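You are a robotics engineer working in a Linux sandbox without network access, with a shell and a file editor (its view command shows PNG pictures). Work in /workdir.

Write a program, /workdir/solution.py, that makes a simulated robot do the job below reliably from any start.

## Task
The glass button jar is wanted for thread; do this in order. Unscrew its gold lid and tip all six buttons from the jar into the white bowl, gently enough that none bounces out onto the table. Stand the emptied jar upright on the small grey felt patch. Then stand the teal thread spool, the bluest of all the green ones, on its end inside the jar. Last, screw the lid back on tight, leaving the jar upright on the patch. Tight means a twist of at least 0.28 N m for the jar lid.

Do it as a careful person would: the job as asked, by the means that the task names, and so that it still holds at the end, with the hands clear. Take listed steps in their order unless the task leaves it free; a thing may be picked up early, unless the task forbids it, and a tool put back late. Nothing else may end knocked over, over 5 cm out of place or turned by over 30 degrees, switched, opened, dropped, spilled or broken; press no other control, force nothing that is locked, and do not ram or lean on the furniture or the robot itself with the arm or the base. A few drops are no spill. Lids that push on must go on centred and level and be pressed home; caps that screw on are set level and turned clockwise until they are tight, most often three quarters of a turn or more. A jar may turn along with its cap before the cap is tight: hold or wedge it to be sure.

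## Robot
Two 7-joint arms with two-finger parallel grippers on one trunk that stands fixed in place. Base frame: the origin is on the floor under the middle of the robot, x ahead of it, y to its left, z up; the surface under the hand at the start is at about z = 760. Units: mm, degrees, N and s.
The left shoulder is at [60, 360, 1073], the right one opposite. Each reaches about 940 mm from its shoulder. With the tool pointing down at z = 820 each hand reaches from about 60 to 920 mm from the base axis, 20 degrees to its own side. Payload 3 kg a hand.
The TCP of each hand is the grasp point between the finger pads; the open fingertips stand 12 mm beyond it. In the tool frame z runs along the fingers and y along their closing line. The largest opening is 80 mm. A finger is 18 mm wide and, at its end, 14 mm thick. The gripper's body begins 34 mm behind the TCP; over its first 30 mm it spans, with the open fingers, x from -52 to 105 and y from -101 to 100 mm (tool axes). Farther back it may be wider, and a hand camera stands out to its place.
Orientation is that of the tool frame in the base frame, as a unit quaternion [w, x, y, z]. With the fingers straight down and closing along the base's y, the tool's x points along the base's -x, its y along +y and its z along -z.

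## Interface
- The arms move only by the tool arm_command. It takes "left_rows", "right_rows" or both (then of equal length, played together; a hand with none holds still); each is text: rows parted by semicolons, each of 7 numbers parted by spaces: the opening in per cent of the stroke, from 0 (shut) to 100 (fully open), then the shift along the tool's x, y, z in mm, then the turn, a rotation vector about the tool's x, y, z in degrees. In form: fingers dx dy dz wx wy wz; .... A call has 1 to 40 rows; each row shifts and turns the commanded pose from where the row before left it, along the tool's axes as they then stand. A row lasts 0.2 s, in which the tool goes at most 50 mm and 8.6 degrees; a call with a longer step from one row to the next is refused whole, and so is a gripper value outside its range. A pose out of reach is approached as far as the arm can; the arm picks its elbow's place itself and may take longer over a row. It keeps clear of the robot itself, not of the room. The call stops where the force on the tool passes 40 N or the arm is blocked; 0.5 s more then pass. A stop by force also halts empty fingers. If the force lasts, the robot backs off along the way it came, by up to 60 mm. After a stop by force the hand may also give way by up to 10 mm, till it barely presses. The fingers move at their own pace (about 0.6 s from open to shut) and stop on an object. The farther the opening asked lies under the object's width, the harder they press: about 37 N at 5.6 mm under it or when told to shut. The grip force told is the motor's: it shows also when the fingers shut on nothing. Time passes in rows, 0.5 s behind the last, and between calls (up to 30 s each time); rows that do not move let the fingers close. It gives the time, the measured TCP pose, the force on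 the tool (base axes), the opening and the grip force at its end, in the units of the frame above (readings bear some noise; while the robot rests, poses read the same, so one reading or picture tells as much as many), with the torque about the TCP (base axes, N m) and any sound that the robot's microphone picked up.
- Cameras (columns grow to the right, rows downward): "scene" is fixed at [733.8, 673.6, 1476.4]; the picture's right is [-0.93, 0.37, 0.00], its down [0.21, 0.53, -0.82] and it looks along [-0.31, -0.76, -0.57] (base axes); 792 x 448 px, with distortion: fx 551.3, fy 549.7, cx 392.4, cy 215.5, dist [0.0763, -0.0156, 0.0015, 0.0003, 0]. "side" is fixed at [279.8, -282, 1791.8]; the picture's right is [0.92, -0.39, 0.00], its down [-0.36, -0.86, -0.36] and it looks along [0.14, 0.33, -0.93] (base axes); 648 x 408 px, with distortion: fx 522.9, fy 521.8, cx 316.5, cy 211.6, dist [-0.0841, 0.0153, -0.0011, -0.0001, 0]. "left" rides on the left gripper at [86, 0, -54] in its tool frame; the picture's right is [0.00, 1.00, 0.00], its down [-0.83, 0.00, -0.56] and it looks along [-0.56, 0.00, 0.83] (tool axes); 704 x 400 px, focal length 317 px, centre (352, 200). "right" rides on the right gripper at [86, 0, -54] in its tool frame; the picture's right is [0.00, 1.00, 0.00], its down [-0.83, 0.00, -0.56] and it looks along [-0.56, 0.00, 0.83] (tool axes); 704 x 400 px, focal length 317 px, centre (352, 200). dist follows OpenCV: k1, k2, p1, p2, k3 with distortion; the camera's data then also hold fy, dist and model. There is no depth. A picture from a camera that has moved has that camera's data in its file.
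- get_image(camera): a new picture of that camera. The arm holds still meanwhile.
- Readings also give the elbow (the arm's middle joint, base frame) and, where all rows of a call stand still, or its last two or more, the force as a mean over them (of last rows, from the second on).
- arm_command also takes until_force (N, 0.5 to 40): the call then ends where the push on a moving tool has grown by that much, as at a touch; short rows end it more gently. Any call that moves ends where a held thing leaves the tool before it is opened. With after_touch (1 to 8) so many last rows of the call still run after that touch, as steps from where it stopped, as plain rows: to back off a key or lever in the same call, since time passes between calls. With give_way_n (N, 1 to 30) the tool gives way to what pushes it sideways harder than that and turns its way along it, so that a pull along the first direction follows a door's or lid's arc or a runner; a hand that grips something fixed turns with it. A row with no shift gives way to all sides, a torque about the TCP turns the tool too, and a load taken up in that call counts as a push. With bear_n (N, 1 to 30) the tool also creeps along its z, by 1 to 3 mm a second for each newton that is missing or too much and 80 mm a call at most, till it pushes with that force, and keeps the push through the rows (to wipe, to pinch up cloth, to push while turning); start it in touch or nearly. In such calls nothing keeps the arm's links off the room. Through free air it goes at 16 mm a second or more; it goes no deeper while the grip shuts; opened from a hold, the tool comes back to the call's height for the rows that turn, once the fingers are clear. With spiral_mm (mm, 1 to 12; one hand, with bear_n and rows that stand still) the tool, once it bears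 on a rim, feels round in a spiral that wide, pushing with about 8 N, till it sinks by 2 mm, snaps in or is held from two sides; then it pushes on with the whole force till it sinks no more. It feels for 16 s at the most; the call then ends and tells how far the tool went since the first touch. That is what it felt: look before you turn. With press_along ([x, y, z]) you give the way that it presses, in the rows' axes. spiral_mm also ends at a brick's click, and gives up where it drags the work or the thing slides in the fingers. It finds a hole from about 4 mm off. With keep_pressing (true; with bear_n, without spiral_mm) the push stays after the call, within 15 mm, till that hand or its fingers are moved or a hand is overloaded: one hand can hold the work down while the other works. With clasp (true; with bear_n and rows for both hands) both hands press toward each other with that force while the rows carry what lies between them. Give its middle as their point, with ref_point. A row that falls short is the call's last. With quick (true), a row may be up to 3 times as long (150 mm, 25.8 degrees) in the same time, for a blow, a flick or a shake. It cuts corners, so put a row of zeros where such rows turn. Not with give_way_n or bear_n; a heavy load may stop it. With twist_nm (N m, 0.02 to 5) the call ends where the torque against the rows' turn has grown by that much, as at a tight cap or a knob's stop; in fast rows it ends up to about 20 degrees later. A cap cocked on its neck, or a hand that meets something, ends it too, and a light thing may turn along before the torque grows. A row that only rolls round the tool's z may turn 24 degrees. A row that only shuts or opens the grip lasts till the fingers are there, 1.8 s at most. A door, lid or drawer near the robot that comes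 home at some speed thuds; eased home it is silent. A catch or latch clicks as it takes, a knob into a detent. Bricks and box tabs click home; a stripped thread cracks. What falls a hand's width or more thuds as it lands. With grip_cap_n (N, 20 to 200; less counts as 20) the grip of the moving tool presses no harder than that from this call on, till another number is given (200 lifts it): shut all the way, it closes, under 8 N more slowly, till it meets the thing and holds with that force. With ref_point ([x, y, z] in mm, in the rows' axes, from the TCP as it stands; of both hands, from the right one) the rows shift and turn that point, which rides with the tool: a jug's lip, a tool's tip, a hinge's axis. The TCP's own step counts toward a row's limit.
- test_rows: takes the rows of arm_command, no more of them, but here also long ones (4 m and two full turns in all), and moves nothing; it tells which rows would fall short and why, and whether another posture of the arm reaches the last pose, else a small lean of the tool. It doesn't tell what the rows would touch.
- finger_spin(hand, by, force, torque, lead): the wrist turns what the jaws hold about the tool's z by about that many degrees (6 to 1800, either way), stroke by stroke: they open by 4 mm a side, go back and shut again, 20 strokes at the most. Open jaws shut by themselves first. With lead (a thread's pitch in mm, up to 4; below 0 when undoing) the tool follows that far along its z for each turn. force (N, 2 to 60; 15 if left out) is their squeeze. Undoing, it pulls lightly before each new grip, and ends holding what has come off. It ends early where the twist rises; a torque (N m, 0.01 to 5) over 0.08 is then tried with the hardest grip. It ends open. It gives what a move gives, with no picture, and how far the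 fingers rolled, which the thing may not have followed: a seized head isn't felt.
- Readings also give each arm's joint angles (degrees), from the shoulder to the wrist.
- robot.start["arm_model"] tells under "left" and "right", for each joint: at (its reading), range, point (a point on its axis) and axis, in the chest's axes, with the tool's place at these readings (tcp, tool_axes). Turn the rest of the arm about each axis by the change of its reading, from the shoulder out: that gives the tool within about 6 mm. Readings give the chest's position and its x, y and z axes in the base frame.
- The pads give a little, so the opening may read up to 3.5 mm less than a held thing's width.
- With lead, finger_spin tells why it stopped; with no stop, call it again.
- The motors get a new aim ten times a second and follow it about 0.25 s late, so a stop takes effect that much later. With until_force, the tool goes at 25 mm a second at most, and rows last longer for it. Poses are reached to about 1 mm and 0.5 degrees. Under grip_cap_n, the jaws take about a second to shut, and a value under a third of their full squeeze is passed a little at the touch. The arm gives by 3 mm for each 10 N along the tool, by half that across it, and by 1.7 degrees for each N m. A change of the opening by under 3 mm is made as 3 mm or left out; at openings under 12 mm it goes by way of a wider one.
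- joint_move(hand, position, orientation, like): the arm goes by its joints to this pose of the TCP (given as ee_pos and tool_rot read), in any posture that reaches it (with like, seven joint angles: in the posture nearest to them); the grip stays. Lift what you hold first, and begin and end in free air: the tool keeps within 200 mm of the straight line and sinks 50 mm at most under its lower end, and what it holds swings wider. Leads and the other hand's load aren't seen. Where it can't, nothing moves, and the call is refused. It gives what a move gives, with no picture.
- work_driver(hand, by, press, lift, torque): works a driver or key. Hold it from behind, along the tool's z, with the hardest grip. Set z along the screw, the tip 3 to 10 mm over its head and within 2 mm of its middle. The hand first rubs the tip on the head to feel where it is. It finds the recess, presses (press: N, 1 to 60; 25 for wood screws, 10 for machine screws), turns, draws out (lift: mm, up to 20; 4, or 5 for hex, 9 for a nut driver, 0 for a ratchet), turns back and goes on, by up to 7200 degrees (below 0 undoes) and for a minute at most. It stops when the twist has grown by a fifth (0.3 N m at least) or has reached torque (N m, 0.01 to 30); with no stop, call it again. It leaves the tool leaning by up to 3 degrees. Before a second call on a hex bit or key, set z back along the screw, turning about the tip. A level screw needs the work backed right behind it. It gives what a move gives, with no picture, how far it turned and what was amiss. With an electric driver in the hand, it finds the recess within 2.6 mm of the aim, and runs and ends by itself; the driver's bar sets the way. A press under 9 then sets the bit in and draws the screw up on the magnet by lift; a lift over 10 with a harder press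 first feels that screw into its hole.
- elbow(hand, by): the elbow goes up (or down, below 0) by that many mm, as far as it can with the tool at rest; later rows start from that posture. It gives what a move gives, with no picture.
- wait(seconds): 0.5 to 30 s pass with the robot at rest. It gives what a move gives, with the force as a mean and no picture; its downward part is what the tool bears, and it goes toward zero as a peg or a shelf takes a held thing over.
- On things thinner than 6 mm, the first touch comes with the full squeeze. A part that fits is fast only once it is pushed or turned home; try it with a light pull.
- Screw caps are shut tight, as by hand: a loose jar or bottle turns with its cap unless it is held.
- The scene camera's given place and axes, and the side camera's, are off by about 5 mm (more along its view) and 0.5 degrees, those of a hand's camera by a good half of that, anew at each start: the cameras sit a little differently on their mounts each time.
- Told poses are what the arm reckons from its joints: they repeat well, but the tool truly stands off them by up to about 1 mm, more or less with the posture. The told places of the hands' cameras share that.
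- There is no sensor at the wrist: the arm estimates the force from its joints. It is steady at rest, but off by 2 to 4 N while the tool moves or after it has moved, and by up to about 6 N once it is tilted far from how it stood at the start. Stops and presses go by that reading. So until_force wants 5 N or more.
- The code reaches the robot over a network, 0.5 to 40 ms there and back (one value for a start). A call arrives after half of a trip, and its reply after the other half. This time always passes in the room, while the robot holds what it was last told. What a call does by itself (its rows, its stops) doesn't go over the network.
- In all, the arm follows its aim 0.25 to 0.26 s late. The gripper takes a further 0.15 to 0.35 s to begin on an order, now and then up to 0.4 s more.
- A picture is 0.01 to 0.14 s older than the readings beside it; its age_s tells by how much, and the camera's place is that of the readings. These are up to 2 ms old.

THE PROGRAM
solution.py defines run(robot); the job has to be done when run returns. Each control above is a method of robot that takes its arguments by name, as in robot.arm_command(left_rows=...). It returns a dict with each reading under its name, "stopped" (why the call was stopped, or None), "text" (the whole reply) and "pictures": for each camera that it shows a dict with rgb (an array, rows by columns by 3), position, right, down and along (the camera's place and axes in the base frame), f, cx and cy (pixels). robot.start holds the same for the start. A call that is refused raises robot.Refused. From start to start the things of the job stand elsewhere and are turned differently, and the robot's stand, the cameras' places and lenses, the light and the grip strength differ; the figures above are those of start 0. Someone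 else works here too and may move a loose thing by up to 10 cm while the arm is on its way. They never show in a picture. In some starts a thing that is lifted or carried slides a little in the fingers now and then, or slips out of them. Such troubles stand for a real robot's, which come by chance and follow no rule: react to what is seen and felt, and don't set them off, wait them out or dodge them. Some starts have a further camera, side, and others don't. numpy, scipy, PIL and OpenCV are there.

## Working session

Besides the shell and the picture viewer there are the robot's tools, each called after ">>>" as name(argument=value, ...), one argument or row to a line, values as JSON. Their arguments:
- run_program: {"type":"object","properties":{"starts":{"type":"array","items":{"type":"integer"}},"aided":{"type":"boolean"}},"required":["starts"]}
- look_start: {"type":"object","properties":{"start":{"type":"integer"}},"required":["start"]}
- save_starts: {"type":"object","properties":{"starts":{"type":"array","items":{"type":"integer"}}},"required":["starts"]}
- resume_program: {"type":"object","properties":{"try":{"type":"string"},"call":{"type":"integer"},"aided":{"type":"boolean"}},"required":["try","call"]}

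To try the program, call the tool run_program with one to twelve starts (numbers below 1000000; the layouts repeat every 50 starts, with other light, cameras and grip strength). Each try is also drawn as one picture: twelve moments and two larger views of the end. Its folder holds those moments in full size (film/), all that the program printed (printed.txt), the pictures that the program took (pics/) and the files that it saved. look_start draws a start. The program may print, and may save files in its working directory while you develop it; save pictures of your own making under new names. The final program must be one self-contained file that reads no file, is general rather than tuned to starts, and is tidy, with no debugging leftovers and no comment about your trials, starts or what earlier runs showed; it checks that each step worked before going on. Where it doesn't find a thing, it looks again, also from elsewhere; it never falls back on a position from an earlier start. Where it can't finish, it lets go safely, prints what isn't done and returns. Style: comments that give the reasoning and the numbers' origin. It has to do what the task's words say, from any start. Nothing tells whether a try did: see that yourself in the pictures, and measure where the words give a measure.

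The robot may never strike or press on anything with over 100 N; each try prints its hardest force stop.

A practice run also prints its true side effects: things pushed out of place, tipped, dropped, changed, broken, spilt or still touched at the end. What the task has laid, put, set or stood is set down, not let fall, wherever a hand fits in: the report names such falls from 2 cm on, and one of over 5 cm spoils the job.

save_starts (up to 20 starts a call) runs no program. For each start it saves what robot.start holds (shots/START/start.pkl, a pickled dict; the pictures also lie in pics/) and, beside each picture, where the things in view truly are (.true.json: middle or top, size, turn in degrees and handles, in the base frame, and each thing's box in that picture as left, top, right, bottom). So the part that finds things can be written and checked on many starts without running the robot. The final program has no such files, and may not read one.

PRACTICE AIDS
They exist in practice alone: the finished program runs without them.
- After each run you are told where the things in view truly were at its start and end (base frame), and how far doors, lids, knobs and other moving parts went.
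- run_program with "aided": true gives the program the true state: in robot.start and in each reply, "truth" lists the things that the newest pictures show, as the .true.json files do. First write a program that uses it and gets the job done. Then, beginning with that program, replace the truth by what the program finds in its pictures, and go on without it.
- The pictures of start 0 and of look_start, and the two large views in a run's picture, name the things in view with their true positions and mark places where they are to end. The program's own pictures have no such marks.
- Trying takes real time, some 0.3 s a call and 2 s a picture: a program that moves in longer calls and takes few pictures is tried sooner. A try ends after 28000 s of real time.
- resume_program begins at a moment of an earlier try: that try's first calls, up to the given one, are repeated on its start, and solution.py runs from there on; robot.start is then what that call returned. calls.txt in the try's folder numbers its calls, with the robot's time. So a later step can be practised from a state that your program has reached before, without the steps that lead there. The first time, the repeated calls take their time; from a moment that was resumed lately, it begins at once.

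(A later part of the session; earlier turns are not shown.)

```bash
cd /workdir; cat src/a_geom.py src/b_arm.py src/c_hand.py
```

```text
"""Empty the button jar into the bowl, stand it on the felt, put the teal spool in and close it.

The holder, as a rule the right hand, takes the jar from the side and pours. The worker, the other
hand, deals with the lid and the spool.
Things are found with the two hand cameras and looked at again just before they are touched.
Units are mm, degrees and N; a pose is a 4 x 4 matrix in the base frame.
"""
from collections import namedtuple

import cv2
import numpy as np
from scipy import ndimage
from scipy.optimize import least_squares
from scipy.spatial.distance import cdist
from scipy.spatial.transform import Rotation

# Sizes of the things, as measured on them. Heights on the jar count from its base.
TABLE = 760.0
JAR_R, JAR_H, JAR_FLOOR = 32.0, 98.0, 4.0
RING_R, RING_H = 25.4, 82.0          # centre line of the gold ring that stays on the neck
LID_R, LID_H, LID_TOP = 27.0, 15.0, 101.0
BOWL_R, BOWL_H = 60.0, 51.0
FELT_SIZE, FELT_H = (103.0, 73.0), 3.0
SPOOL_R, SPOOL_L, STUB = 17.5, 49.0, 3.5   # wound body, and the core that stands out at each end
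X, Y, Z = np.eye(3)


class Trouble(Exception):
    """A step did not work out; the caller may look again and repeat it."""


# ---------------------------------------------------------------- geometry

def unit(v):
    return v / np.linalg.norm(v, axis=-1, keepdims=True)


def turn(axis, degrees):
    return Rotation.from_rotvec(np.radians(degrees) * np.asarray(axis, float)).as_matrix()


def toward(heading):
    return turn(Z, heading) @ X


def heading_of(v):
    return np.degrees(np.arctan2(v[1], v[0]))


def angle_between(a, b):
    return np.degrees(np.arctan2(np.linalg.norm(np.cross(a, b)), a @ b))


def swing(a, b):
    """The smallest rotation that takes direction a to direction b."""
    return Rotation.align_vectors([b], [a])[0].as_matrix()


def at_height(p, z):
    return np.array([p[0], p[1], z], float)


def apart(a, b):
    """Distance as seen from above."""
    return np.linalg.norm(np.asarray(a)[..., :2] - np.asarray(b)[..., :2], axis=-1)


def pose(p, R=None):
    T = np.eye(4)
    T[:3, 3] = p
    if R is not None:
        T[:3, :3] = R
    return T


def moved(T, shift):
    return pose(T[:3, 3] + shift, T[:3, :3])


def spun(T, centre, degrees):
    """T turned about the vertical through centre."""
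    return pose(centre, turn(Z, degrees)) @ pose(-np.asarray(centre)) @ T


def tool(heading, lean=0.0):
    """Tool orientation: fingers swung from straight down toward heading by lean.

    With a positive lean the hand's camera is on the lower side, with a negative one on top.
    """
    return turn(Z, heading) @ turn(Y, -lean) @ np.diag([-1.0, 1.0, -1.0])


def densify(poses, step, twist):
    """The poses with enough others between them that no step is over step mm or twist degrees."""
    out = [poses[0]]
    for a, b in zip(poses, poses[1:]):
        shift = b[:3, 3] - a[:3, 3]
        spin = Rotation.from_matrix(a[:3, :3].T @ b[:3, :3]).as_rotvec(degrees=True)
        n = max(1, int(np.ceil(max(np.linalg.norm(shift) / step, np.linalg.norm(spin) / twist) - 1e-6)))
        parts = np.arange(1, n + 1)[:, None] / n
        turns = Rotation.from_rotvec(parts * spin, degrees=True).as_matrix()
        out += [pose(a[:3, 3] + s * shift, a[:3, :3] @ R) for s, R in zip(parts, turns)]
    return out


# ---------------------------------------------------------------- arm model

# Link offsets, from the joint points of robot.start["arm_model"].
UPPER_ARM = np.array([82.5, 0.0, 316.0])
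FOREARM = np.array([-82.5, 0.0, 384.0])
WRIST = np.array([-88.0, 0.0, 207.0])

# Balls that cover the arm: link, centre in that link's frame, radius. Link 7 is the tool frame,
# with the gripper's body, the box on its back, the camera with its stalk, and the fingers.
BALLS = np.array(
    [(0, 0, 0, -260, 100), (0, 0, 0, -150, 70), (1, 0, -65, 0, 65), (2, 0, 65, 0, 65),
     (2, 0, 30, 100, 62), (2, 0, 0, 190, 60), (3, 30, 20, 270, 60), (3, 82, 50, 316, 60),
     (4, 0, -50, 0, 60), (4, -52, -20, 64, 60), (5, 0, 0, -230, 58), (5, 0, 40, -160, 50),
     (5, 0, 75, -90, 42), (5, 0, 75, 0, 56), (6, 0, 0, 0, 52), (6, -88, 0, 0, 48),
     (6, -88, 0, -40, 48), (7, 0, 0, -135, 47), (7, 0, -70, -135, 27), (7, 0, 75, -115, 22)]
    + [(7, 0, y, z, 24) for y in (-80, -40, 0, 40, 80) for z in (-54, -90)]
    + [(7, -34, 0, -60, 22), (7, 93, 0, -68, 22), (7, 55, 0, -85, 12)]
    + [(7, 0, y, -8, 22) for y in (-47, 0, 47)], float)
LINK = BALLS[:, 0].astype(int)
BULK = np.flatnonzero(LINK > 1)[:-3]   # all that moves, but for the fingers
NO_LOAD = np.zeros((0, 4))


def about(axis, angles):
    """Rotations about one coordinate axis, for an array of angles in radians."""
    angles = np.asarray(angles, float)
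    i, j = (axis + 1) % 3, (axis + 2) % 3
    R = np.zeros(angles.shape + (3, 3))
    R[..., axis, axis] = 1
    R[..., i, i] = R[..., j, j] = np.cos(angles)
    R[..., j, i] = np.sin(angles)
    R[..., i, j] = -R[..., j, i]
    return R


def wrap(angle, middle=0.0):
    return (angle - middle + np.pi) % (2 * np.pi) - np.pi + middle


class Arm:
    """Kinematics of one arm. Joint angles are radians, and may come in arrays of any shape."""

    def __init__(self, start, side):
        model = start["arm_model"][side]
        self.shoulder = np.add(model["point"][0], start["chest position"])
        self.sense = np.sign(model["axis"][0][2])
        self.low, self.high = np.radians(model["range"]).T
        # With these link offsets the arm is at full stretch at 27 degrees of the elbow.
        self.low[3] = np.radians(25)

    def frames(self, q):
        R = np.broadcast_to(np.eye(3), q.shape[:-1] + (3, 3))
        origin = np.broadcast_to(self.shoulder, q.shape[:-1] + (3,))
        turns, origins = [R], [origin]
        for i, offset in enumerate((None, None, None, UPPER_ARM, FOREARM, None, WRIST)):
            if offset is not None:
                origin = origin + R @ offset
            R = R @ (about(1, q[..., i]) if i % 2 else about(2, self.sense * q[..., i]))
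            turns.append(R)
            origins.append(origin)
        return np.stack(turns, -3), np.stack(origins, -2)

    def tcp(self, q):
        R, origin = self.frames(q)
        return pose(origin[7], R[7])

    def balls(self, q, load=NO_LOAD):
        """Centres and radii of the arm's balls, followed by those of a load (tool frame)."""
        R, origin = self.frames(q)
        table = np.vstack([BALLS[:, 1:], load])
        link = np.append(LINK, np.full(len(load), 7))
        centres = origin[..., link, :] + np.einsum("...nij,nj->...ni", R[..., link, :, :], table[:, :3])
        return centres, table[:, 3]

    def room(self, q):
        """Degrees left to the nearest joint limit."""
        return np.degrees(np.minimum(q - self.low, self.high - q).min(-1))

    def postures(self, T, most=24):
        """Postures that reach T, in closed form for a sweep of the last joint."""
        q7 = np.arange(self.low[6], self.high[6], np.radians(3))
        R6 = T[:3, :3] @ about(2, -self.sense * q7)
        reach = T[:3, 3] - R6 @ WRIST - self.shoulder
        a, b = np.linalg.norm(UPPER_ARM), np.linalg.norm(FOREARM)
        cosine = ((reach ** 2).sum(1) - a * a - b * b) / (2 * a * b)
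        q4 = (np.arccos(cosine.clip(-1, 1)) + np.arctan2(UPPER_ARM[0], UPPER_ARM[2])
              - np.arctan2(FOREARM[0], FOREARM[2]))
        # The shoulder-to-wrist vector in frames 4 and 6 fixes the two joints between them.
        v4 = about(1, -q4) @ UPPER_ARM + FOREARM
        v6 = np.einsum("nji,nj->ni", R6, reach)
        sine = -v6[:, 1] / v4[:, 0]
        real = (abs(cosine) < 1) & (abs(sine) < 1)
        q4, q7, R6, v4, v6, sine = (x[real] for x in (q4, q7, R6, v4, v6, sine))
        found = []
        for q5 in (np.arcsin(sine), np.pi - np.arcsin(sine)):
            q6 = wrap(np.arctan2(v4[:, 0] * np.cos(q5), v4[:, 2]) - np.arctan2(v6[:, 0], v6[:, 2]),
                      (self.low[5] + self.high[5]) / 2)
            R3 = R6 @ about(1, -q6) @ about(2, -q5) @ about(1, -q4)
            for k in (1, -1):
                q1 = self.sense * np.arctan2(k * R3[:, 1, 2], k * R3[:, 0, 2])
                q2 = k * np.arccos(R3[:, 2, 2].clip(-1, 1))
                q3 = self.sense * np.arctan2(k * R3[:, 2, 1], -k * R3[:, 2, 0])
                found.append(np.stack([q1, q2, q3, q4, self.sense * wrap(q5), q6, q7], 1))
        q = np.concatenate(found)
        q = q[(self.room(q) > 3) & (abs(q[:, 2]) < np.radians(100))]   # elbow not folded under
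        return q[::int(np.ceil(len(q) / most)) or 1]

    def track(self, q, paths):
        """Follow n tool paths from n postures with least joint motion, much as rows do.

        Gives the postures on the way and the worst miss of each path in mm.
        """
        lever = 300.0   # mm that count as much as one radian
        way, miss = [], np.zeros(len(q))
        for T in paths.swapaxes(0, 1):
            for _ in range(3):
                R, origin = self.frames(q)
                spin = np.cross(R[:, 7], T[:, :3, :3], axis=1).sum(2) / 2
                error = np.hstack([(T[:, :3, 3] - origin[:, 7]) / lever, spin])
                axes = np.stack([R[:, i + 1, :, 1] if i % 2 else self.sense * R[:, i + 1, :, 2]
                                 for i in range(7)], 1)
                J = np.concatenate([np.cross(axes, origin[:, 7:] - origin[:, 1:]) / lever, axes], 2)
                step = J @ np.linalg.solve(J.swapaxes(1, 2) @ J + 1e-3 * np.eye(6), error[..., None])
                q = (q + step[..., 0].clip(-0.3, 0.3)).clip(self.low, self.high)
            miss = np.maximum(miss, lever * np.linalg.norm(error, axis=1))
            way.append(q)
        return np.stack(way, 1), miss


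# ---------------------------------------------------------------- the room

GRID_ORIGIN = np.array([100.0, -700.0])   # the map covers what the arms can reach of the table
GRID_SHAPE, CELL = (190, 290), 5.0


def grid_points():
    cells = np.stack(np.indices(GRID_SHAPE), -1)
    return np.dstack([GRID_ORIGIN + CELL * cells, np.full(GRID_SHAPE, TABLE)])


class World:
    """What the arms have to keep off: the job's things as upright cylinders, and the clutter."""

    def __init__(self):
        self.things = {}                     # name: (foot, radius, height)
        self.bare = np.zeros(GRID_SHAPE)     # mm from each cell to the end of the bare table
        self.heights = np.zeros(GRID_SHAPE)  # height of the clutter on each cell
        self.field = None                    # mm from each voxel to the clutter

    def set_clutter(self, heights):
        self.heights = heights
        coarse = ndimage.maximum_filter(heights, 2)[::2, ::2]
        solid = coarse[..., None] > np.maximum(2 * CELL * np.arange(50), 8)
        self.field = ndimage.distance_transform_edt(~solid, 2 * CELL).astype(np.float32)

    def add_clutter(self, points):
        near = np.any([apart(grid_points(), p) < 40 for p in points], 0)
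        self.set_clutter(np.maximum(self.heights, near * (points[:, 2].mean() - TABLE)))

    def clutter_gap(self, points):
        if self.field is None:
            return np.full(points.shape[:-1], np.inf)
        index = np.rint((points - at_height(GRID_ORIGIN, TABLE)) / (2 * CELL)).astype(int)
        inside = index.clip(0, np.array(self.field.shape) - 1)
        return self.field[tuple(np.moveaxis(inside, -1, 0))] + 2 * CELL * abs(index - inside).max(-1)

    def solid_gap(self, points, skip):
        gap = points[..., 2] - TABLE
        for name, (foot, radius, height) in self.things.items():
            if name not in skip:
                beside, above = apart(points, foot) - radius, points[..., 2] - foot[2] - height
                gap = np.minimum(gap, np.hypot(beside.clip(0), above.clip(0)))
        return gap


# ---------------------------------------------------------------- one hand

def closeness(gap, margin):
    """Cost of coming nearer than margin: 0 outside it and 1 at contact."""
    return (1 - gap / margin).clip(0, 2.5) ** 2


class Hand:
    """Plans and makes the moves of one arm, and takes its pictures."""

    def __init__(self, robot, side, readings, world):
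        self.robot, self.side, self.readings, self.world = robot, side, readings, world
        self.arm = Arm(robot.start, side)
        self.other = None
        out = np.sign(self.arm.shoulder[1])   # out of the way is high up and outside the shoulder
        self.rest_pose = pose((300, 500 * out, 1150), tool(20 * out, -25))
        self.cargo = None          # name of what is held,
        self.width = 0.0           # its width between the fingers,
        self.held = np.eye(4)      # its pose in the tool frame
        self.load = NO_LOAD        # and the balls that cover it
        self.grip = 100.0
        self.aim = self.pose   # rows count from the commanded pose, so it is tracked here
        self.mount = np.linalg.inv(self.pose) @ told_pose(robot.start["pictures"][side])
        self.correction = None   # the camera's true place in its told frame, once measured
        self.gains = None

    def read(self, name):
        return np.array(self.readings[f"{self.side}_{name}"], float)

    @property
    def pose(self):
        return pose(self.read("ee_pos"), Rotation.from_quat(np.roll(self.read("tool_rot"), -1)).as_matrix())

    @property
    def q(self):
        return np.radians(self.read("joint angles"))

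    def holds(self, width):
        """Whether the shut fingers rest on something this wide; pads give by up to 3.5 mm."""
        return width - 5 < self.read("opening") < width + 2.5

    # ---- planning

    def strain(self, way, skip=(), other_q=None, paired=False, load=None):
        """Cost of each of n sequences of postures; infinite where one collides or meets a limit.

        With paired, the two grippers may come close: the caller has laid them out to fit.
        """
        centres, radii = self.arm.balls(way, self.load if load is None else load)
        link = np.append(LINK, np.full(len(radii) - len(LINK), 7))
        gap = self.world.solid_gap(centres, skip)
        gap[..., link == 0] = np.inf
        others, other_radii = self.other.arm.balls(self.other.q if other_q is None else other_q,
                                                   self.other.load)
        between = (cdist(centres.reshape(-1, 3), others) - other_radii).reshape(gap.shape + (-1,))
        if paired:
            between[..., link == 7, np.argmax(LINK == 7):] = np.inf
        # joint_move refuses to bring the two forearms nearer than about 70 mm.
        forearms = between[..., (link > 2) & (link < 7), :][..., np.flatnonzero((LINK > 2) & (LINK < 7))].min((1, 2, 3))
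        # The robot keeps its arms clear of its own body; 20 mm more stay out of that rule's way.
        own = np.linalg.norm(centres[..., link >= 6, None, :] - centres[..., None, link <= 3, :], axis=-1)
        gap[..., link >= 6] = np.minimum(gap[..., link >= 6], (own - radii[link <= 3]).min(-1) - 20)
        gap = np.minimum(gap, between.min(-1) - 5).min(1) - radii
        # The clutter map overstates what is there, so it makes a way dear but not impossible.
        # Only the fingers, which the caller places with more care, come close to it cheaply.
        clutter = self.world.clutter_gap(centres[..., link > 1, :]).min(1) - radii[link > 1]
        bulk = self.world.clutter_gap(centres[..., BULK, :]).min(1) - radii[BULK]
        room = self.arm.room(way).min(1)
        cost = (4 * closeness(room, 25) + 12 * closeness(forearms - 60, 45) + 0.5 * closeness(gap, 40).sum(1)
                + 0.7 * closeness(clutter, 30).sum(1) + 5 * closeness(bulk, 12).max(1) + (way[..., 2] ** 2).max(1))
        return np.where((room > 3) & (gap.min(1) > 0), cost, np.inf)

    def rank(self, paths, from_here=False, bias=None, **context):
        """The tool paths that the arm can follow, best first, as (cost, index, postures).

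        Each starts in the posture that suits it best, or with from_here in the present one.
        """
        paths = [densify([self.pose] * from_here + list(path), 45, 12) for path in paths]
        length = max(map(len, paths), default=0)
        starts = [self.q[None] if from_here else self.arm.postures(path[0]) for path in paths]
        owner = np.repeat(np.arange(len(paths)), [len(s) for s in starts])
        if not len(owner):
            return []
        padded = np.array([path + path[-1:] * (length - len(path)) for path in paths])
        way, miss = self.arm.track(np.concatenate(starts), padded[owner])
        way, owner = way[miss < 8], owner[miss < 8]
        if not len(owner):
            return []
        judged = way[:, 1:] if from_here else way
        cost = np.concatenate([self.strain(part, **context)
                               for part in np.array_split(judged, 1 + judged[..., 0].size // 2000)])
        cost += 0.15 * abs(way[:, 0] - self.q).sum(1) + 0.1 * abs(np.diff(way, axis=1)).sum((1, 2))
        if bias is not None:
            cost += np.array(bias)[owner]
        best = {}
        for i in np.argsort(cost):
            if np.isfinite(cost[i]):
                best.setdefault(owner[i], (cost[i], owner[i], way[i]))
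        return list(best.values())

    def route(self, goal):
        """Postures that lead to goal in straight joint moves: directly, by one detour, or none."""
        def legs(vias, n):
            part = np.linspace(0, 1, n + 1)[1:, None]
            vias = vias[:, None]
            return np.concatenate([self.q + part * (vias - self.q), vias + part * (goal - vias)], 1)[:, cramped * n // 3:]

        # An arm that stands too near a limit or a thing is let off for the first stretch.
        cramped = int(np.isinf(self.strain(self.q[None, None])[0]))
        middle = (self.q + goal) / 2
        n = int(np.degrees(abs(goal - self.q).max()) / 4) + 4
        ends = self.strain(np.array([[self.q, goal]]))[0]
        direct = self.strain(legs(middle[None], n))[0]
        if direct < min(ends, 10) + 1:
            return [goal]
        for spread in (0.35, 0.7, 1.1):
            vias = middle + spread * RANDOM.normal(size=(50, 7))
            vias[::2, 1] -= spread   # a shoulder drawn back lifts the whole arm
            vias = vias.clip(self.arm.low + 0.15, self.arm.high - 0.15)
            cost = np.concatenate([self.strain(legs(part, n + 10)) for part in np.array_split(vias, 5)])
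            cost += 0.15 * (abs(vias - self.q) + abs(goal - vias) - abs(goal - self.q)).sum(1)
            if cost.min() < direct:
                return [vias[cost.argmin()], goal]
            if np.isfinite(direct):
                return [goal]
        return []

    # ---- moving

    def note(self, reply):
        self.readings.update(reply)
        if reply["stopped"]:   # a stop makes the measured poses of both hands the commanded ones
            self.aim, self.other.aim = self.pose, self.other.pose
        return reply["stopped"]

    def try_travel(self, goal, T):
        """Go through free air to T in the posture goal, in hops short enough to keep to the route.

        Tells whether the arm got there.
        """
        hops = []
        for via in self.route(goal):
            last = hops[-1] if hops else self.q
            hops += list(np.linspace(last, via, int(np.degrees(abs(via - last).max()) / 50) + 2)[1:])
        arrived = False
        for q in hops:
            stop = T if q is hops[-1] else self.arm.tcp(q)
            try:
                stopped = self.note(self.robot.joint_move(
                    hand=self.side, position=stop[:3, 3].tolist(), like=np.degrees(q).tolist(),
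                    orientation=np.roll(Rotation.from_matrix(stop[:3, :3]).as_quat(), 1).tolist()))
            except self.robot.Refused:
                continue
            self.aim, arrived = self.pose, q is hops[-1]
            if stopped:
                if "force" in stopped:   # something unseen is there; later ways will go round it
                    self.world.add_clutter(self.arm.balls(self.q)[0][LINK >= 6])
                raise Trouble(f"the {self.side} arm was stopped: {stopped}")
        return arrived

    def reach(self, paths, **context):
        """Go to the start of the best of these tool paths, and tell which one it is."""
        for _, index, way in self.rank(paths, **context)[:6]:
            if self.try_travel(way[0], paths[index][0]):
                return index
        raise Trouble(f"the {self.side} arm cannot get there")

    def rows(self, poses):
        steps = [np.linalg.inv(a) @ b for a, b in zip(poses, poses[1:])]
        return "; ".join(" ".join(f"{x:.3f}" for x in (
            self.grip, *s[:3, 3], *Rotation.from_matrix(s[:3, :3]).as_rotvec(degrees=True))) for s in steps)

    def can_follow(self, path):
        """The robot's own verdict on a path; it picks the elbow's place, so it has the last word."""
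        poses = densify([self.aim, *path], 60, 15)
        poses = [poses[i] for i in np.unique(np.linspace(0, len(poses) - 1, 41).round().astype(int))]
        return "fall short" not in self.robot.test_rows(**{f"{self.side}_rows": self.rows(poses)})["text"]

    def follow(self, path, step=30.0, twist=7.0, **options):
        """Run rows from the commanded pose through the path. Gives the reason of a stop, if any."""
        poses = densify([self.aim, *path], step, twist)
        for first in range(0, len(poses) - 1, 40):
            part = poses[first:first + 41]
            reply = self.robot.arm_command(**{f"{self.side}_rows": self.rows(part)}, **options)
            self.aim = part[-1]
            if self.note(reply):
                return reply["stopped"]
            if "out of reach" in reply["text"]:
                self.aim = self.pose
                if np.linalg.norm(self.aim[:3, 3] - part[-1][:3, 3]) > 4:
                    raise Trouble(f"the {self.side} arm fell short")
        return None

    def go(self, *path, **options):
        """Rows in free air. They count from the measured pose, which cancels the arm's own error."""
        self.aim = self.pose
        stopped = self.follow(path, **options)
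        if stopped:
            raise Trouble(f"the {self.side} hand was stopped: {stopped}")

    def shift(self, by, **options):
        self.go(moved(self.pose, by), **options)

    def feel(self, T, step=2.0, force=6.0):
        """Go slowly to T and tell whether something was touched first.

        The force reading wanders by 2 to 4 N in motion, so a touch needs more than that.
        """
        self.aim = self.pose
        return bool(self.follow([T], step=step, until_force=force))

    def fingers(self, opening):
        """Open to so many mm, or shut with 0."""
        self.grip = 100 * opening / 80
        if opening:
            self.cargo, self.load = None, NO_LOAD
        self.follow([self.aim])

    # ---- seeing

    def shoot(self):
        reply = self.robot.get_image(camera=self.side)
        self.readings.update({k: v for k, v in reply.items() if k != "pictures"})
        picture = reply["pictures"][self.side]
        if self.gains is None:   # the first picture is one of the open table
            self.gains = table_tint(picture)
        shot = Shot(picture, np.eye(4) if self.correction is None else self.correction, self.gains)
        shot.hide_gripper(self.pose, self.read("opening"), 4 if self.correction is None else 2)
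        return shot

    def hide_load(self, shot):
        if self.cargo:
            corners = np.vstack([self.load[:, :3] + self.load[:, 3:] * d for d in (X, Y, Z, -X, -Y, -Z)])
            shot.shown[shot.cover(corners @ self.pose[:3, :3].T + self.pose[:3, 3])] = 0

    def view(self, target, distance, heading, slant):
        """Tool pose from which the camera sees target, slant degrees off the vertical.

        The target lies 8 degrees above the picture's middle, away from the fingers.
        """
        sight = turn(Z, heading) @ turn(Y, -slant) @ -Z
        R = tool(heading, slant + 8 - angle_between(self.mount[:3, 2], Z))
        return pose(target - distance * sight - R @ self.mount[:3, 3], R)

    def look(self, target, distance, slants=(0, 15, -15), headings=range(0, 360, 30)):
        """Take a picture of target from the handiest of these directions."""
        views = [self.view(target, distance, h, s) for h in headings for s in slants]
        # The other arm should not stand in the line of sight.
        others, radii = self.other.arm.balls(self.other.q, self.other.load)
        gaps = [(cdist(np.linspace((T @ self.mount)[:3, 3], target, 10), others) - radii).min() for T in views]
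        self.reach([[T] for T in views], bias=8 * closeness(np.array(gaps), 70))
        shot = self.shoot()
        shot.hide_gripper(self.other.pose, self.other.read("opening"), 4)
        self.other.hide_load(shot)
        return shot


RANDOM = np.random.default_rng(0)
```

```bash
cd /workdir; cat src/d_shot.py src/e_see.py
```

```text
# ---------------------------------------------------------------- pictures

def told_pose(picture):
    return pose(picture["position"], np.transpose([picture[k] for k in ("right", "down", "along")]))


def blur(image, sigma):
    return cv2.GaussianBlur(image, (0, 0), sigma)


def sample(image, uv):
    """Image values at pixel places; pixel (0, 0) has its middle at (0.5, 0.5)."""
    flat = (uv.reshape(-1, uv.shape[-2], 2) - 0.5).astype(np.float32)
    values = cv2.remap(image, flat, None, cv2.INTER_LINEAR, borderMode=cv2.BORDER_REPLICATE)
    return values.reshape(uv.shape[:-1] + image.shape[2:])


def table_tint(picture):
    """Channel gains that make the table grey; it fills the brighter half of a view from above."""
    rgb = blur(picture["rgb"].astype(np.float32), 2).reshape(-1, 3)
    level = rgb.mean(1)
    colour = np.median(rgb[(level > np.median(level[rgb.max(1) < 245])) & (rgb.max(1) < 245)], 0)
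    return (colour.mean() / colour).astype(np.float32)


class Shot:
    """One picture with its camera's place, white-balanced, and with hidden parts marked."""

    def __init__(self, picture, correction, gains):
        self.told = told_pose(picture)
        self.frame = self.told @ correction
        self.focal = np.array([picture["f"], picture.get("fy", picture["f"])], float)
        self.centre = np.array([picture["cx"], picture["cy"]], float)
        rgb = np.ascontiguousarray(picture["rgb"])
        if picture.get("dist") is not None:
            K = np.vstack([np.column_stack([np.diag(self.focal), self.centre]), Z])
            rgb = cv2.undistort(rgb, K, np.array(picture["dist"], float))
        # Balancing must not tint what is burnt out, so all channels are cut at the same level.
        self.rgb = np.minimum(rgb * gains, 255 * gains.min()).astype(np.float32)
        self.shown = np.zeros(rgb.shape[:2], np.float32)
        self.shown[2:-2, 2:-2] = 1

    @property
    def place(self):
        return self.frame[:3, 3]

    def project(self, points):
        local = (points - self.place) @ self.frame[:3, :3]
        return self.centre + self.focal * local[..., :2] / np.maximum(local[..., 2:], 1)

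    def hit(self, uv, z):
        """Where the lines of sight through these pixels meet the level z."""
        flat = (np.asarray(uv) - self.centre) / self.focal
        sight = np.concatenate([flat, np.ones_like(flat[..., :1])], -1) @ self.frame[:3, :3].T
        return self.place + sight * (z - self.place[2]) / np.minimum(sight[..., 2:], -1e-3)

    def cover(self, points):
        """Mask of the pixels inside the outline of a convex solid."""
        mask = np.zeros(self.shown.shape, np.uint8)
        if ((points - self.place) @ self.frame[:3, 2]).min() > 5:
            cv2.fillConvexPoly(mask, cv2.convexHull(self.project(points).astype(np.int32)), 1)
        return mask > 0

    def hide_gripper(self, T, opening, margin):
        """Mark what a gripper at T hides: pads, slanting shanks and body, grown by margin mm."""
        m, inner = margin, opening / 2
        solids = [[(x, side * y, z) for x in (-9 - m, 9 + m) for y, z in section]
                  for side in (-1, 1) for section in (
                      [(y, z) for y in (inner - m, inner + 14 + m) for z in (12 + m, -8 - m)],
                      [(inner + 4 - m, -8), (inner + 16 + m, -4), (inner + 14 - m, -36), (inner + 38 + m, -36)])]
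        solids.append([(x, y, z) for x in (-20, 20) for y in (-100, 100) for z in (-34, -110)])
        for solid in solids:
            self.shown[self.cover(np.array(solid) @ T[:3, :3].T + T[:3, 3])] = 0

    def plan(self, image, z, centre, reach, scale):
        """The image as seen straight from above at level z: values, where they are valid, places."""
        steps = np.arange(-reach, reach + scale, scale)
        points = np.dstack([*np.meshgrid(centre[0] + steps, centre[1] + steps, indexing="ij"),
                            np.full((len(steps),) * 2, z)])
        uv = self.project(points)
        return sample(image, uv), sample(self.shown, uv) > 0.99, points

    def tones(self, sigma):
        """Log brightness, and how yellow and how green each pixel is, free of the exposure."""
        r, g, b = np.log(blur(self.rgb, sigma) + 8).transpose(2, 0, 1)
        return (r + g + b) / 3, (r + g) / 2 - b, g - r


# ---------------------------------------------------------------- finding things

def ramp(value, zero, one):
    return ((value - zero) / (one - zero)).clip(0, 1)


def goldness(shot):
    """The gold measures 0.4 to 0.8 in yellow, the jar's cream label and the floor under 0.25."""
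    _, yellow, green = shot.tones(0.8)
    return ramp(yellow, 0.15, 0.45) * ramp(green, -0.42, -0.28) * ramp(green, 0.2, 0.08)


def greens(shot, sigma):
    """How surely a pixel is green thread, and how blue that green is (0 none, 1 cyan)."""
    r, g, b = blur(shot.rgb, sigma).transpose(2, 0, 1)
    green = ramp(np.log((g + 8) / (r + 8)), 0.15, 0.5) * (g > 0.95 * b)
    return green, (b - r) / np.maximum(g - r, 6)


def tealness(shot):
    """The teal thread measures about 0.7 in blueness, the other greens 0.25 to 0.46."""
    return greens(shot, 0.8)[0] * ramp(greens(shot, 1.5)[1], 0.45, 0.6)


def circle(radius, z=0.0):
    a = np.linspace(0, 2 * np.pi, 60, endpoint=False)
    return np.column_stack([radius * np.cos(a), radius * np.sin(a), np.full(60, z)])


# Points whose hull is each thing's outline, in its own frame. The lid's origin is the middle of its
# top, the jar's that of its base, the spool's its centre with z along the core.
LID_SHAPE = np.vstack([circle(LID_R), circle(LID_R, -LID_H)])
CAPPED_SHAPE = np.vstack([circle(LID_R), circle(LID_R - 0.5, RING_H - LID_TOP)])
RING_SHAPE = circle(RING_R, RING_H)
JAR_SHAPE = np.vstack([circle(JAR_R + 1), circle(JAR_R + 1, 70), circle(LID_R + 1, LID_TOP + 1)])
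SPOOL_SHAPE = np.vstack([circle(SPOOL_R - 0.4 - inset, end * (SPOOL_L / 2 - 1.5 + inset))
                         for end in (-1, 1) for inset in (0, 1.5)])
FELT_SHAPE = np.array([(a * FELT_SIZE[0] / 2, b * FELT_SIZE[1] / 2, 0) for a in (-1, 1) for b in (-1, 1)])


def outline(shot, points):
    """Sides of the convex outline of points in the picture: starts, vectors, outward normals."""
    uv = shot.project(points)
    corners = uv[cv2.convexHull(uv.astype(np.float32), returnPoints=False)[:, 0]]
    sides = np.roll(corners, -1, 0) - corners
    return corners, sides, unit(sides[:, ::-1] * (1, -1))


def fit_outline(views, shape, T, slack, search, ridge=False):
    """Move a shape from the pose T until its outline lies on the edge of a score image.

    views are (shot, score) pairs, with the score high inside the thing, or along a thin ridge.
    slack is how far each of the shifts along, and turns about, the base axes may be expected to go.
    search is how many mm off the outline may be. Gives the pose and the share of the visible
    outline that was found.
    """
    def placed(x):
        x = x * slack
        return pose(T[:3, 3] + x[:3], turn(x[3:], 1) @ T[:3, :3])

    def offsets(x):
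        points = shape @ placed(x)[:3, :3].T + placed(x)[:3, 3]
        parts = []
        for (shot, _), edge in zip(views, edges):
            corners, _, normals = outline(shot, points)
            parts.append((edge @ normals.T - (corners * normals).sum(1)).max(1))
        return np.concatenate(parts)

    def misfit(x):
        # Edges far off the outline belong to something else and count less and less. Neighbouring
        # edge points err together, so all of them count as about a dozen good to a pixel.
        d = offsets(x) / spread
        return np.append(0.3 * spread * np.sign(d) * np.sqrt(np.log1p(d * d)), x)

    slack, x = np.array(slack, float), np.zeros(6)
    for width in (search, search, search / 2, search / 4, 0):
        edges, tried = [], 0
        for shot, score in views:
            corners, sides, normals = outline(shot, shape @ placed(x)[:3, :3].T + placed(x)[:3, 3])
            ends = np.cumsum(np.linalg.norm(sides, axis=1))
            along = (np.arange(150) + 0.5) * ends[-1] / 150
            i = np.searchsorted(ends, along)
            spots = corners[i] + sides[i] - unit(sides[i]) * (ends[i] - along)[:, None]
            per_mm = shot.focal[0] / max((placed(x)[:3, :3] @ shape.mean(0) + placed(x)[:3, 3] - shot.place)
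                                         @ shot.frame[:3, 2], 30)
            reach = 4 + width * per_mm
            t = np.arange(-reach, reach + 0.1, 0.25)
            profiles = sample(score, spots[:, None] + t[:, None] * normals[i][:, None])
            if ridge:   # matched to the ring's 3 mm wire
                response = ndimage.gaussian_filter1d(profiles, 4 * max(per_mm, 1), axis=1)
            else:       # a full step comes out near 1
                response = -16 * ndimage.gaussian_filter1d(profiles, 4, axis=1, order=1)
            best = (response * np.exp(-0.5 * (t / reach) ** 2)).argmax(1)
            edge = spots + t[best, None] * normals[i]
            shown = sample(shot.shown, np.stack([spots, edge])).min(0) > 0.99
            found = shown & (response[np.arange(150), best] > 0.15) & (abs(t[best]) < reach - 0.5)
            edges.append(edge[found])
            tried += shown.sum()
        if sum(map(len, edges)) < 20:
            return T, 0.0
        spread = max(1.0, reach / 5)
        x = least_squares(misfit, x, diff_step=None, max_nfev=15).x
    return placed(x), (abs(offsets(x)) < max(1.5, 0.7 * per_mm)).sum() / max(tried, 50)


def correlate(image, kernel):
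    return cv2.filter2D(image.astype(np.float32), -1, kernel.astype(np.float32), borderType=cv2.BORDER_CONSTANT)


def stencil(reach, scale):
    steps = scale * np.arange(-int(reach / scale), int(reach / scale) + 1)
    return np.meshgrid(steps, steps, indexing="ij")


def mean_under(values, valid, kernel, least=0.6):
    """Mean of the valid values under a kernel; where less than least of it is seen, it fades."""
    return correlate(values * valid, kernel) / np.maximum(correlate(valid, kernel), least * kernel.sum())


def peak(score, points):
    i = np.unravel_index(score.argmax(), score.shape)
    return points[i], score[i]


ON_TABLE = (5, 5, 0.01, 0.01, 0.01, 0.01)   # slack of a thing that stands at a known height
ANY_HEIGHT = (5, 5, 10, 0.01, 0.01, 0.01)
ANY_WAY = (5, 5, 5, 8, 8, 8)


def find_lid(shot, z, near, reach, shape=LID_SHAPE, slack=ON_TABLE):
    """Pose of a gold lid whose top is at about the level z, or None."""
    gold = goldness(shot)
    values, valid, points = shot.plan(gold, z, near, reach + 40, 2.0)
    radius = np.hypot(*stencil(40, 2.0))
    score = mean_under(values, valid, radius < LID_R - 2) - mean_under(values, valid, abs(radius - LID_R - 8) < 4)
    for _ in range(3):
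        centre, match = peak(score, points)
        if match < 0.35:
            break
        T, share = fit_outline([(shot, gold)], shape, pose(centre), slack, 10)
        if share > 0.6:
            return T
        score[apart(points, centre) < 40] = 0
    return None


def find_ring(shot, base, near, reach, slack=ON_TABLE):
    """Pose of the open jar, standing at the level base, from the gold ring on its neck; or None."""
    gold = goldness(shot)
    values, valid, points = shot.plan(gold, base + RING_H, near, reach + 40, 1.5)
    off = np.hypot(*stencil(36, 1.5)) - RING_R
    wire, within, without = (mean_under(values, valid, abs(off - d) < 2) for d in (0, -7, 7))
    centre, match = peak(wire - np.maximum(within, without), points)
    T, share = fit_outline([(shot, gold)], RING_SHAPE, pose(at_height(centre, base)), slack, 6, ridge=True)
    return T if match > 0.1 and share > 0.55 else None


def slopes(shot, z, near, reach, scale):
    """Plan view of the sharp edges (gradient per mm), of brightness and of colourfulness.

    Shadows have soft borders, and taking out the blurred gradient drops them.
    """
    light, yellow, green = shot.tones(0.7)
    values, valid, points = shot.plan(np.dstack([light, np.hypot(yellow, green)]), z, near, reach, scale)
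    light, colour = values.transpose(2, 0, 1)
    dx, dy = np.gradient(blur(light, 0.8) - blur(light, 3), scale)
    return dx, dy, light, blur(colour, 2), ndimage.binary_erosion(valid, iterations=2), points


def find_bowl(shot, near, reach, least=0.7):
    """Pose of the bowl's foot, or None, and its match.

    White on white, it shows by its rim, of which the share least has to be in view.
    """
    dx, dy, light, colour, valid, points = slopes(shot, TABLE + BOWL_H, near, reach + 70, 1.5)
    if not valid.any():
        return None, 0.0
    weight = valid * (dx * dx + dy * dy) / (dx * dx + dy * dy + 0.003 ** 2)
    x, y = stencil(66, 1.5)
    radius = np.hypot(x, y)
    rim = abs(radius - BOWL_R + 1) < 2.5
    # Even multiples of the angle let dark-to-light and light-to-dark edges count alike, and three
    # of them make the match sharp in direction: a rim scores over 0.44, other things up to 0.3.
    score = sum(correlate(weight * wave(k * np.arctan2(dy, dx)), rim * wave(k * np.arctan2(y, x)))
                for k in (2, 4, 6) for wave in (np.cos, np.sin)) / 3
    score /= np.maximum(correlate(valid, rim), least * rim.sum())
    white = (colour < 0.15) & (light > np.percentile(light[valid], 75) - 0.9)
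    score *= ramp(mean_under(white, valid, abs(radius - 50) < 8, 0.8 * least), 0.3, 0.7)
    centre, match = peak(score * (points[..., 0] > GRID_ORIGIN[0] + 60) * (apart(points, near) < reach + 10), points)
    # With so little room to stray in, a close search can trust a weaker match.
    return pose(at_height(centre, TABLE)) if match > (0.36 if reach > 30 else 0.25) else None, match


def find_felt(shot, near, reach, least=0.7):
    """Pose of the felt's top, or None, and its match.

    It is a dark, plain and colourless rectangle; the share least of its border has to be in view.
    """
    dx, dy, light, colour, valid, points = slopes(shot, TABLE + FELT_H, near, reach + 70, 2.0)
    size = np.sqrt(dx * dx + dy * dy + 0.015 ** 2)
    dx, dy = dx / size * valid, dy / size * valid
    grey = (colour < 0.2) * (size < 0.03)
    x, y = stencil(68, 2.0)
    best = (0, near, 0)
    for heading in range(0, 180, 4):
        u, v = toward(heading)[:2], toward(heading + 90)[:2]
        a, b = x * u[0] + y * u[1], x * v[0] + y * v[1]
        over_a, over_b = abs(a) - FELT_SIZE[0] / 2, abs(b) - FELT_SIZE[1] / 2
        border = abs(np.maximum(over_a, over_b)) < 2
        normal = np.where((over_a > over_b)[..., None], np.sign(a)[..., None] * u, np.sign(b)[..., None] * v)
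        score = ((correlate(dx, border * normal[..., 0]) + correlate(dy, border * normal[..., 1]))
                 / np.maximum(correlate(valid, border), least * border.sum()))
        inside = abs(np.maximum(over_a, over_b) + 9) < 4
        centre, match = peak(score * mean_under(grey, valid, inside, least - 0.25), points)
        best = max(best, (match, centre, heading), key=lambda b: b[0])
    match, centre, heading = best
    return pose(centre, turn(Z, heading)) if match > (0.55 if reach > 150 else 0.5) else None, match


def buttons_in(shot, jar):
    """Whether anything as big as a button shows on the floor of the jar, seen from straight above."""
    values, valid, points = shot.plan(np.log(blur(shot.rgb, 1.5) + 8), jar[2] + JAR_FLOOR + 2, jar, 30, 1.0)
    floor = valid & (apart(points, jar) < 26)
    odd = floor & (abs(values - np.percentile(values[floor], 40, axis=0)).max(-1) > 0.3)
    return ndimage.binary_opening(ndimage.binary_closing(odd, iterations=2), np.hypot(*stencil(5, 1)) < 5.5).any()


def bluest_green(shot, near, reach):
    """Middle of the bluest patch of green thread as wide as a spool, and its blueness."""
    green, blue = greens(shot, 1.0)
    values, valid, points = shot.plan(np.dstack([green, green * blue]), TABLE + 25, near, reach + 15, 2.0)
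    patch = np.hypot(*stencil(12, 2.0)) < 12
    share, blueness = (mean_under(v, valid, patch) for v in values.transpose(2, 0, 1))
    solid = mean_under(ndimage.binary_fill_holes(values[..., 0] > 0.5), valid, patch)   # the core leaves a hole
    return peak(blueness / np.maximum(share, 0.5) * (solid > 0.85), points)


def find_spool(shot, near, reach):
    """Pose of the teal spool, lying or standing on the table, or None."""
    centre, blueness = bluest_green(shot, near, reach)
    if blueness < 0.55:
        return None
    teal = tealness(shot)
    values, _, points = shot.plan(teal, TABLE + SPOOL_R, centre, 60, 1.0)
    labels, _ = ndimage.label(ndimage.binary_opening(ndimage.binary_fill_holes(values > 0.5), iterations=4))
    patch = points[labels == max(labels[55:66, 55:66].max(), 1)]
    if len(patch) < 500:
        return None
    middle, lengthwise = patch.mean(0), np.linalg.eigh(np.cov(patch.T))[1][:, 2]
    lying = fit_outline([(shot, teal)], SPOOL_SHAPE, pose(middle, swing(Z, lengthwise)), (5, 5, 0.01, 0.01, 0.01, 15), 6)
    middle = shot.hit(shot.project(middle), TABLE + SPOOL_L / 2 + STUB)
    standing = fit_outline([(shot, teal)], SPOOL_SHAPE, pose(middle), ON_TABLE, 6)
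    T, share = max(lying, standing, key=lambda fit: fit[1])
    return T if share > 0.45 else None


def spool_lean(shot, jar):
    """How far the core is off the middle of the thread, seen from straight above; None if the jar
    holds no spool. Resting on the thread's edge, 16 degrees over, the spool shows 4 mm or more."""
    values, _, points = shot.plan(greens(shot, 0.8)[0], jar[2] + JAR_FLOOR + STUB + SPOOL_L, jar, JAR_R, 0.5)
    whole = ndimage.binary_fill_holes(values > 0.5)
    core = ndimage.binary_opening(whole & (values <= 0.5), iterations=5)
    if whole.sum() * 0.5 ** 2 < 0.6 * np.pi * SPOOL_R ** 2:
        return None
    return apart(points[core].mean(0), points[whole].mean(0)) if core.any() else SPOOL_R


def bare_table(shot):
    """Mask of the table's bare top: the largest smooth and colourless stretch of the picture."""
    light, yellow, green = shot.tones(1.2)
    rough = np.hypot(*np.gradient(light)) > 0.022
    level = np.percentile(light[shot.shown > 0], 75)
    plain = ~rough & (np.hypot(yellow, green) < 0.16) & (light > level - 1.0) & (shot.shown > 0)
    # Specks are grain or stains; opening then cuts the leaks through faint outlines.
    labels, _ = ndimage.label(~plain, np.ones((3, 3)))
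    plain |= np.bincount(labels.ravel())[labels] < 25
    labels, _ = ndimage.label(ndimage.binary_opening(plain, np.hypot(*stencil(4, 1)) < 4.5))
    sizes = np.bincount(labels.ravel())
    sizes[0] = 0
    return labels == sizes.argmax()


def stereo_points(first, second):
    """Points that stand above the table, from two shots of which second is taken further right."""
    uv = np.dstack(np.indices(first.shown.shape)[::-1]) + 0.5
    ground = first.hit(uv, TABLE)
    # Laid over each other at the table's level, the shots differ only by the parallax of height.
    there = second.project(ground)
    pair = [np.log(rgb + 8) for rgb in (first.rgb, sample(second.rgb, there))]
    pair = [(128 + 70 * (blur(p, 0.8) - np.median(p))).clip(0, 255).astype(np.uint8) for p in pair]
    matcher = cv2.StereoSGBM_create(minDisparity=-4, numDisparities=96, blockSize=7, P1=1200, P2=6000,
                                    uniquenessRatio=15, speckleWindowSize=200, speckleRange=1)
    parallax = matcher.compute(*(np.pad(p, ((0, 0), (96, 4), (0, 0)), "edge") for p in pair))[:, 96:-4] / 16
    good = ((parallax > 0) & (first.shown > 0) & ~bare_table(first)
            & (sample(second.shown, there - np.dstack([parallax, 0 * parallax])) > 0.99))
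    sight = ground[good] - first.place
    base = np.linalg.norm(second.place - first.place)
    return first.place + sight / (1 + parallax[good] * (sight @ first.frame[:3, 2]) / (first.focal[0] * base))[:, None]


def clutter_map(pairs):
    """Height of whatever stands on each cell of the map, and the cells seen to be bare."""
    points = np.vstack([stereo_points(*pair) for pair in pairs])
    bare = np.zeros(GRID_SHAPE, bool)
    for shot in (shot for pair in pairs for shot in pair):
        table = bare_table(shot).astype(np.float32)
        bare |= sample(table, shot.project(grid_points())) > 0.99
        # A point through which some camera sees bare table is a false match.
        uv = shot.project(points).astype(int).clip(0, np.array(table.shape[::-1]) - 1)
        points = points[table[uv[:, 1], uv[:, 0]] == 0]
    cells = np.rint((points[:, :2] - GRID_ORIGIN) / CELL).astype(int)
    inside = ((cells >= 0) & (cells < GRID_SHAPE)).all(1)
    heights = np.zeros(GRID_SHAPE)
    np.maximum.at(heights, tuple(cells[inside].T), points[inside, 2] - TABLE)
    return np.where(bare, 0, np.maximum(ndimage.median_filter(heights, 3), 15)), bare


def obstacles_round(shot, spool):
    """Places at half a spool's height, near the teal one, where there is something else."""
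    green = greens(shot, 1.0)[0] > 0.5
    itself = ndimage.binary_dilation(shot.cover(SPOOL_SHAPE @ spool[:3, :3].T + spool[:3, 3]), iterations=3)
    # Contact shadows and cores border on the thread; they are not things of their own.
    other = ~bare_table(shot) & ~ndimage.binary_dilation(green, iterations=22)
    taken = ndimage.binary_opening((green & ~itself) | other, iterations=2)
    values, valid, points = shot.plan(taken.astype(np.float32), spool[2, 3], spool[:3, 3], 90, 1.5)
    return points[(values > 0.5) & valid]


def camera_correction(sightings):
    """The camera's true place in its told frame, from (told frame, pose) sightings of the lid.

    The lid stands still at a known height, so all that differs between the sightings is the
    camera's doing. The priors are the 3 mm and 0.3 degrees that the cameras are said to be off.
    Also gives the worst misfit in mm.
    """
    seen = [(told, np.linalg.inv(told) @ T[:, 3]) for told, T in sightings]

    def misfit(x):
        correction = pose(x[:3], turn(x[3:6], 1))
        tops = np.array([(told @ correction @ local)[:3] for told, local in seen])
        return np.concatenate([(tops - at_height(x[6:], TABLE + LID_TOP)).ravel() / 0.5, x[:3] / 3, x[3:6] / 0.3])

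    fit = least_squares(misfit, np.append(np.zeros(6), sightings[0][1][:2, 3]))
    return pose(fit.x[:3], turn(fit.x[3:6], 1)), 0.5 * abs(fit.fun[:-6]).max()
```

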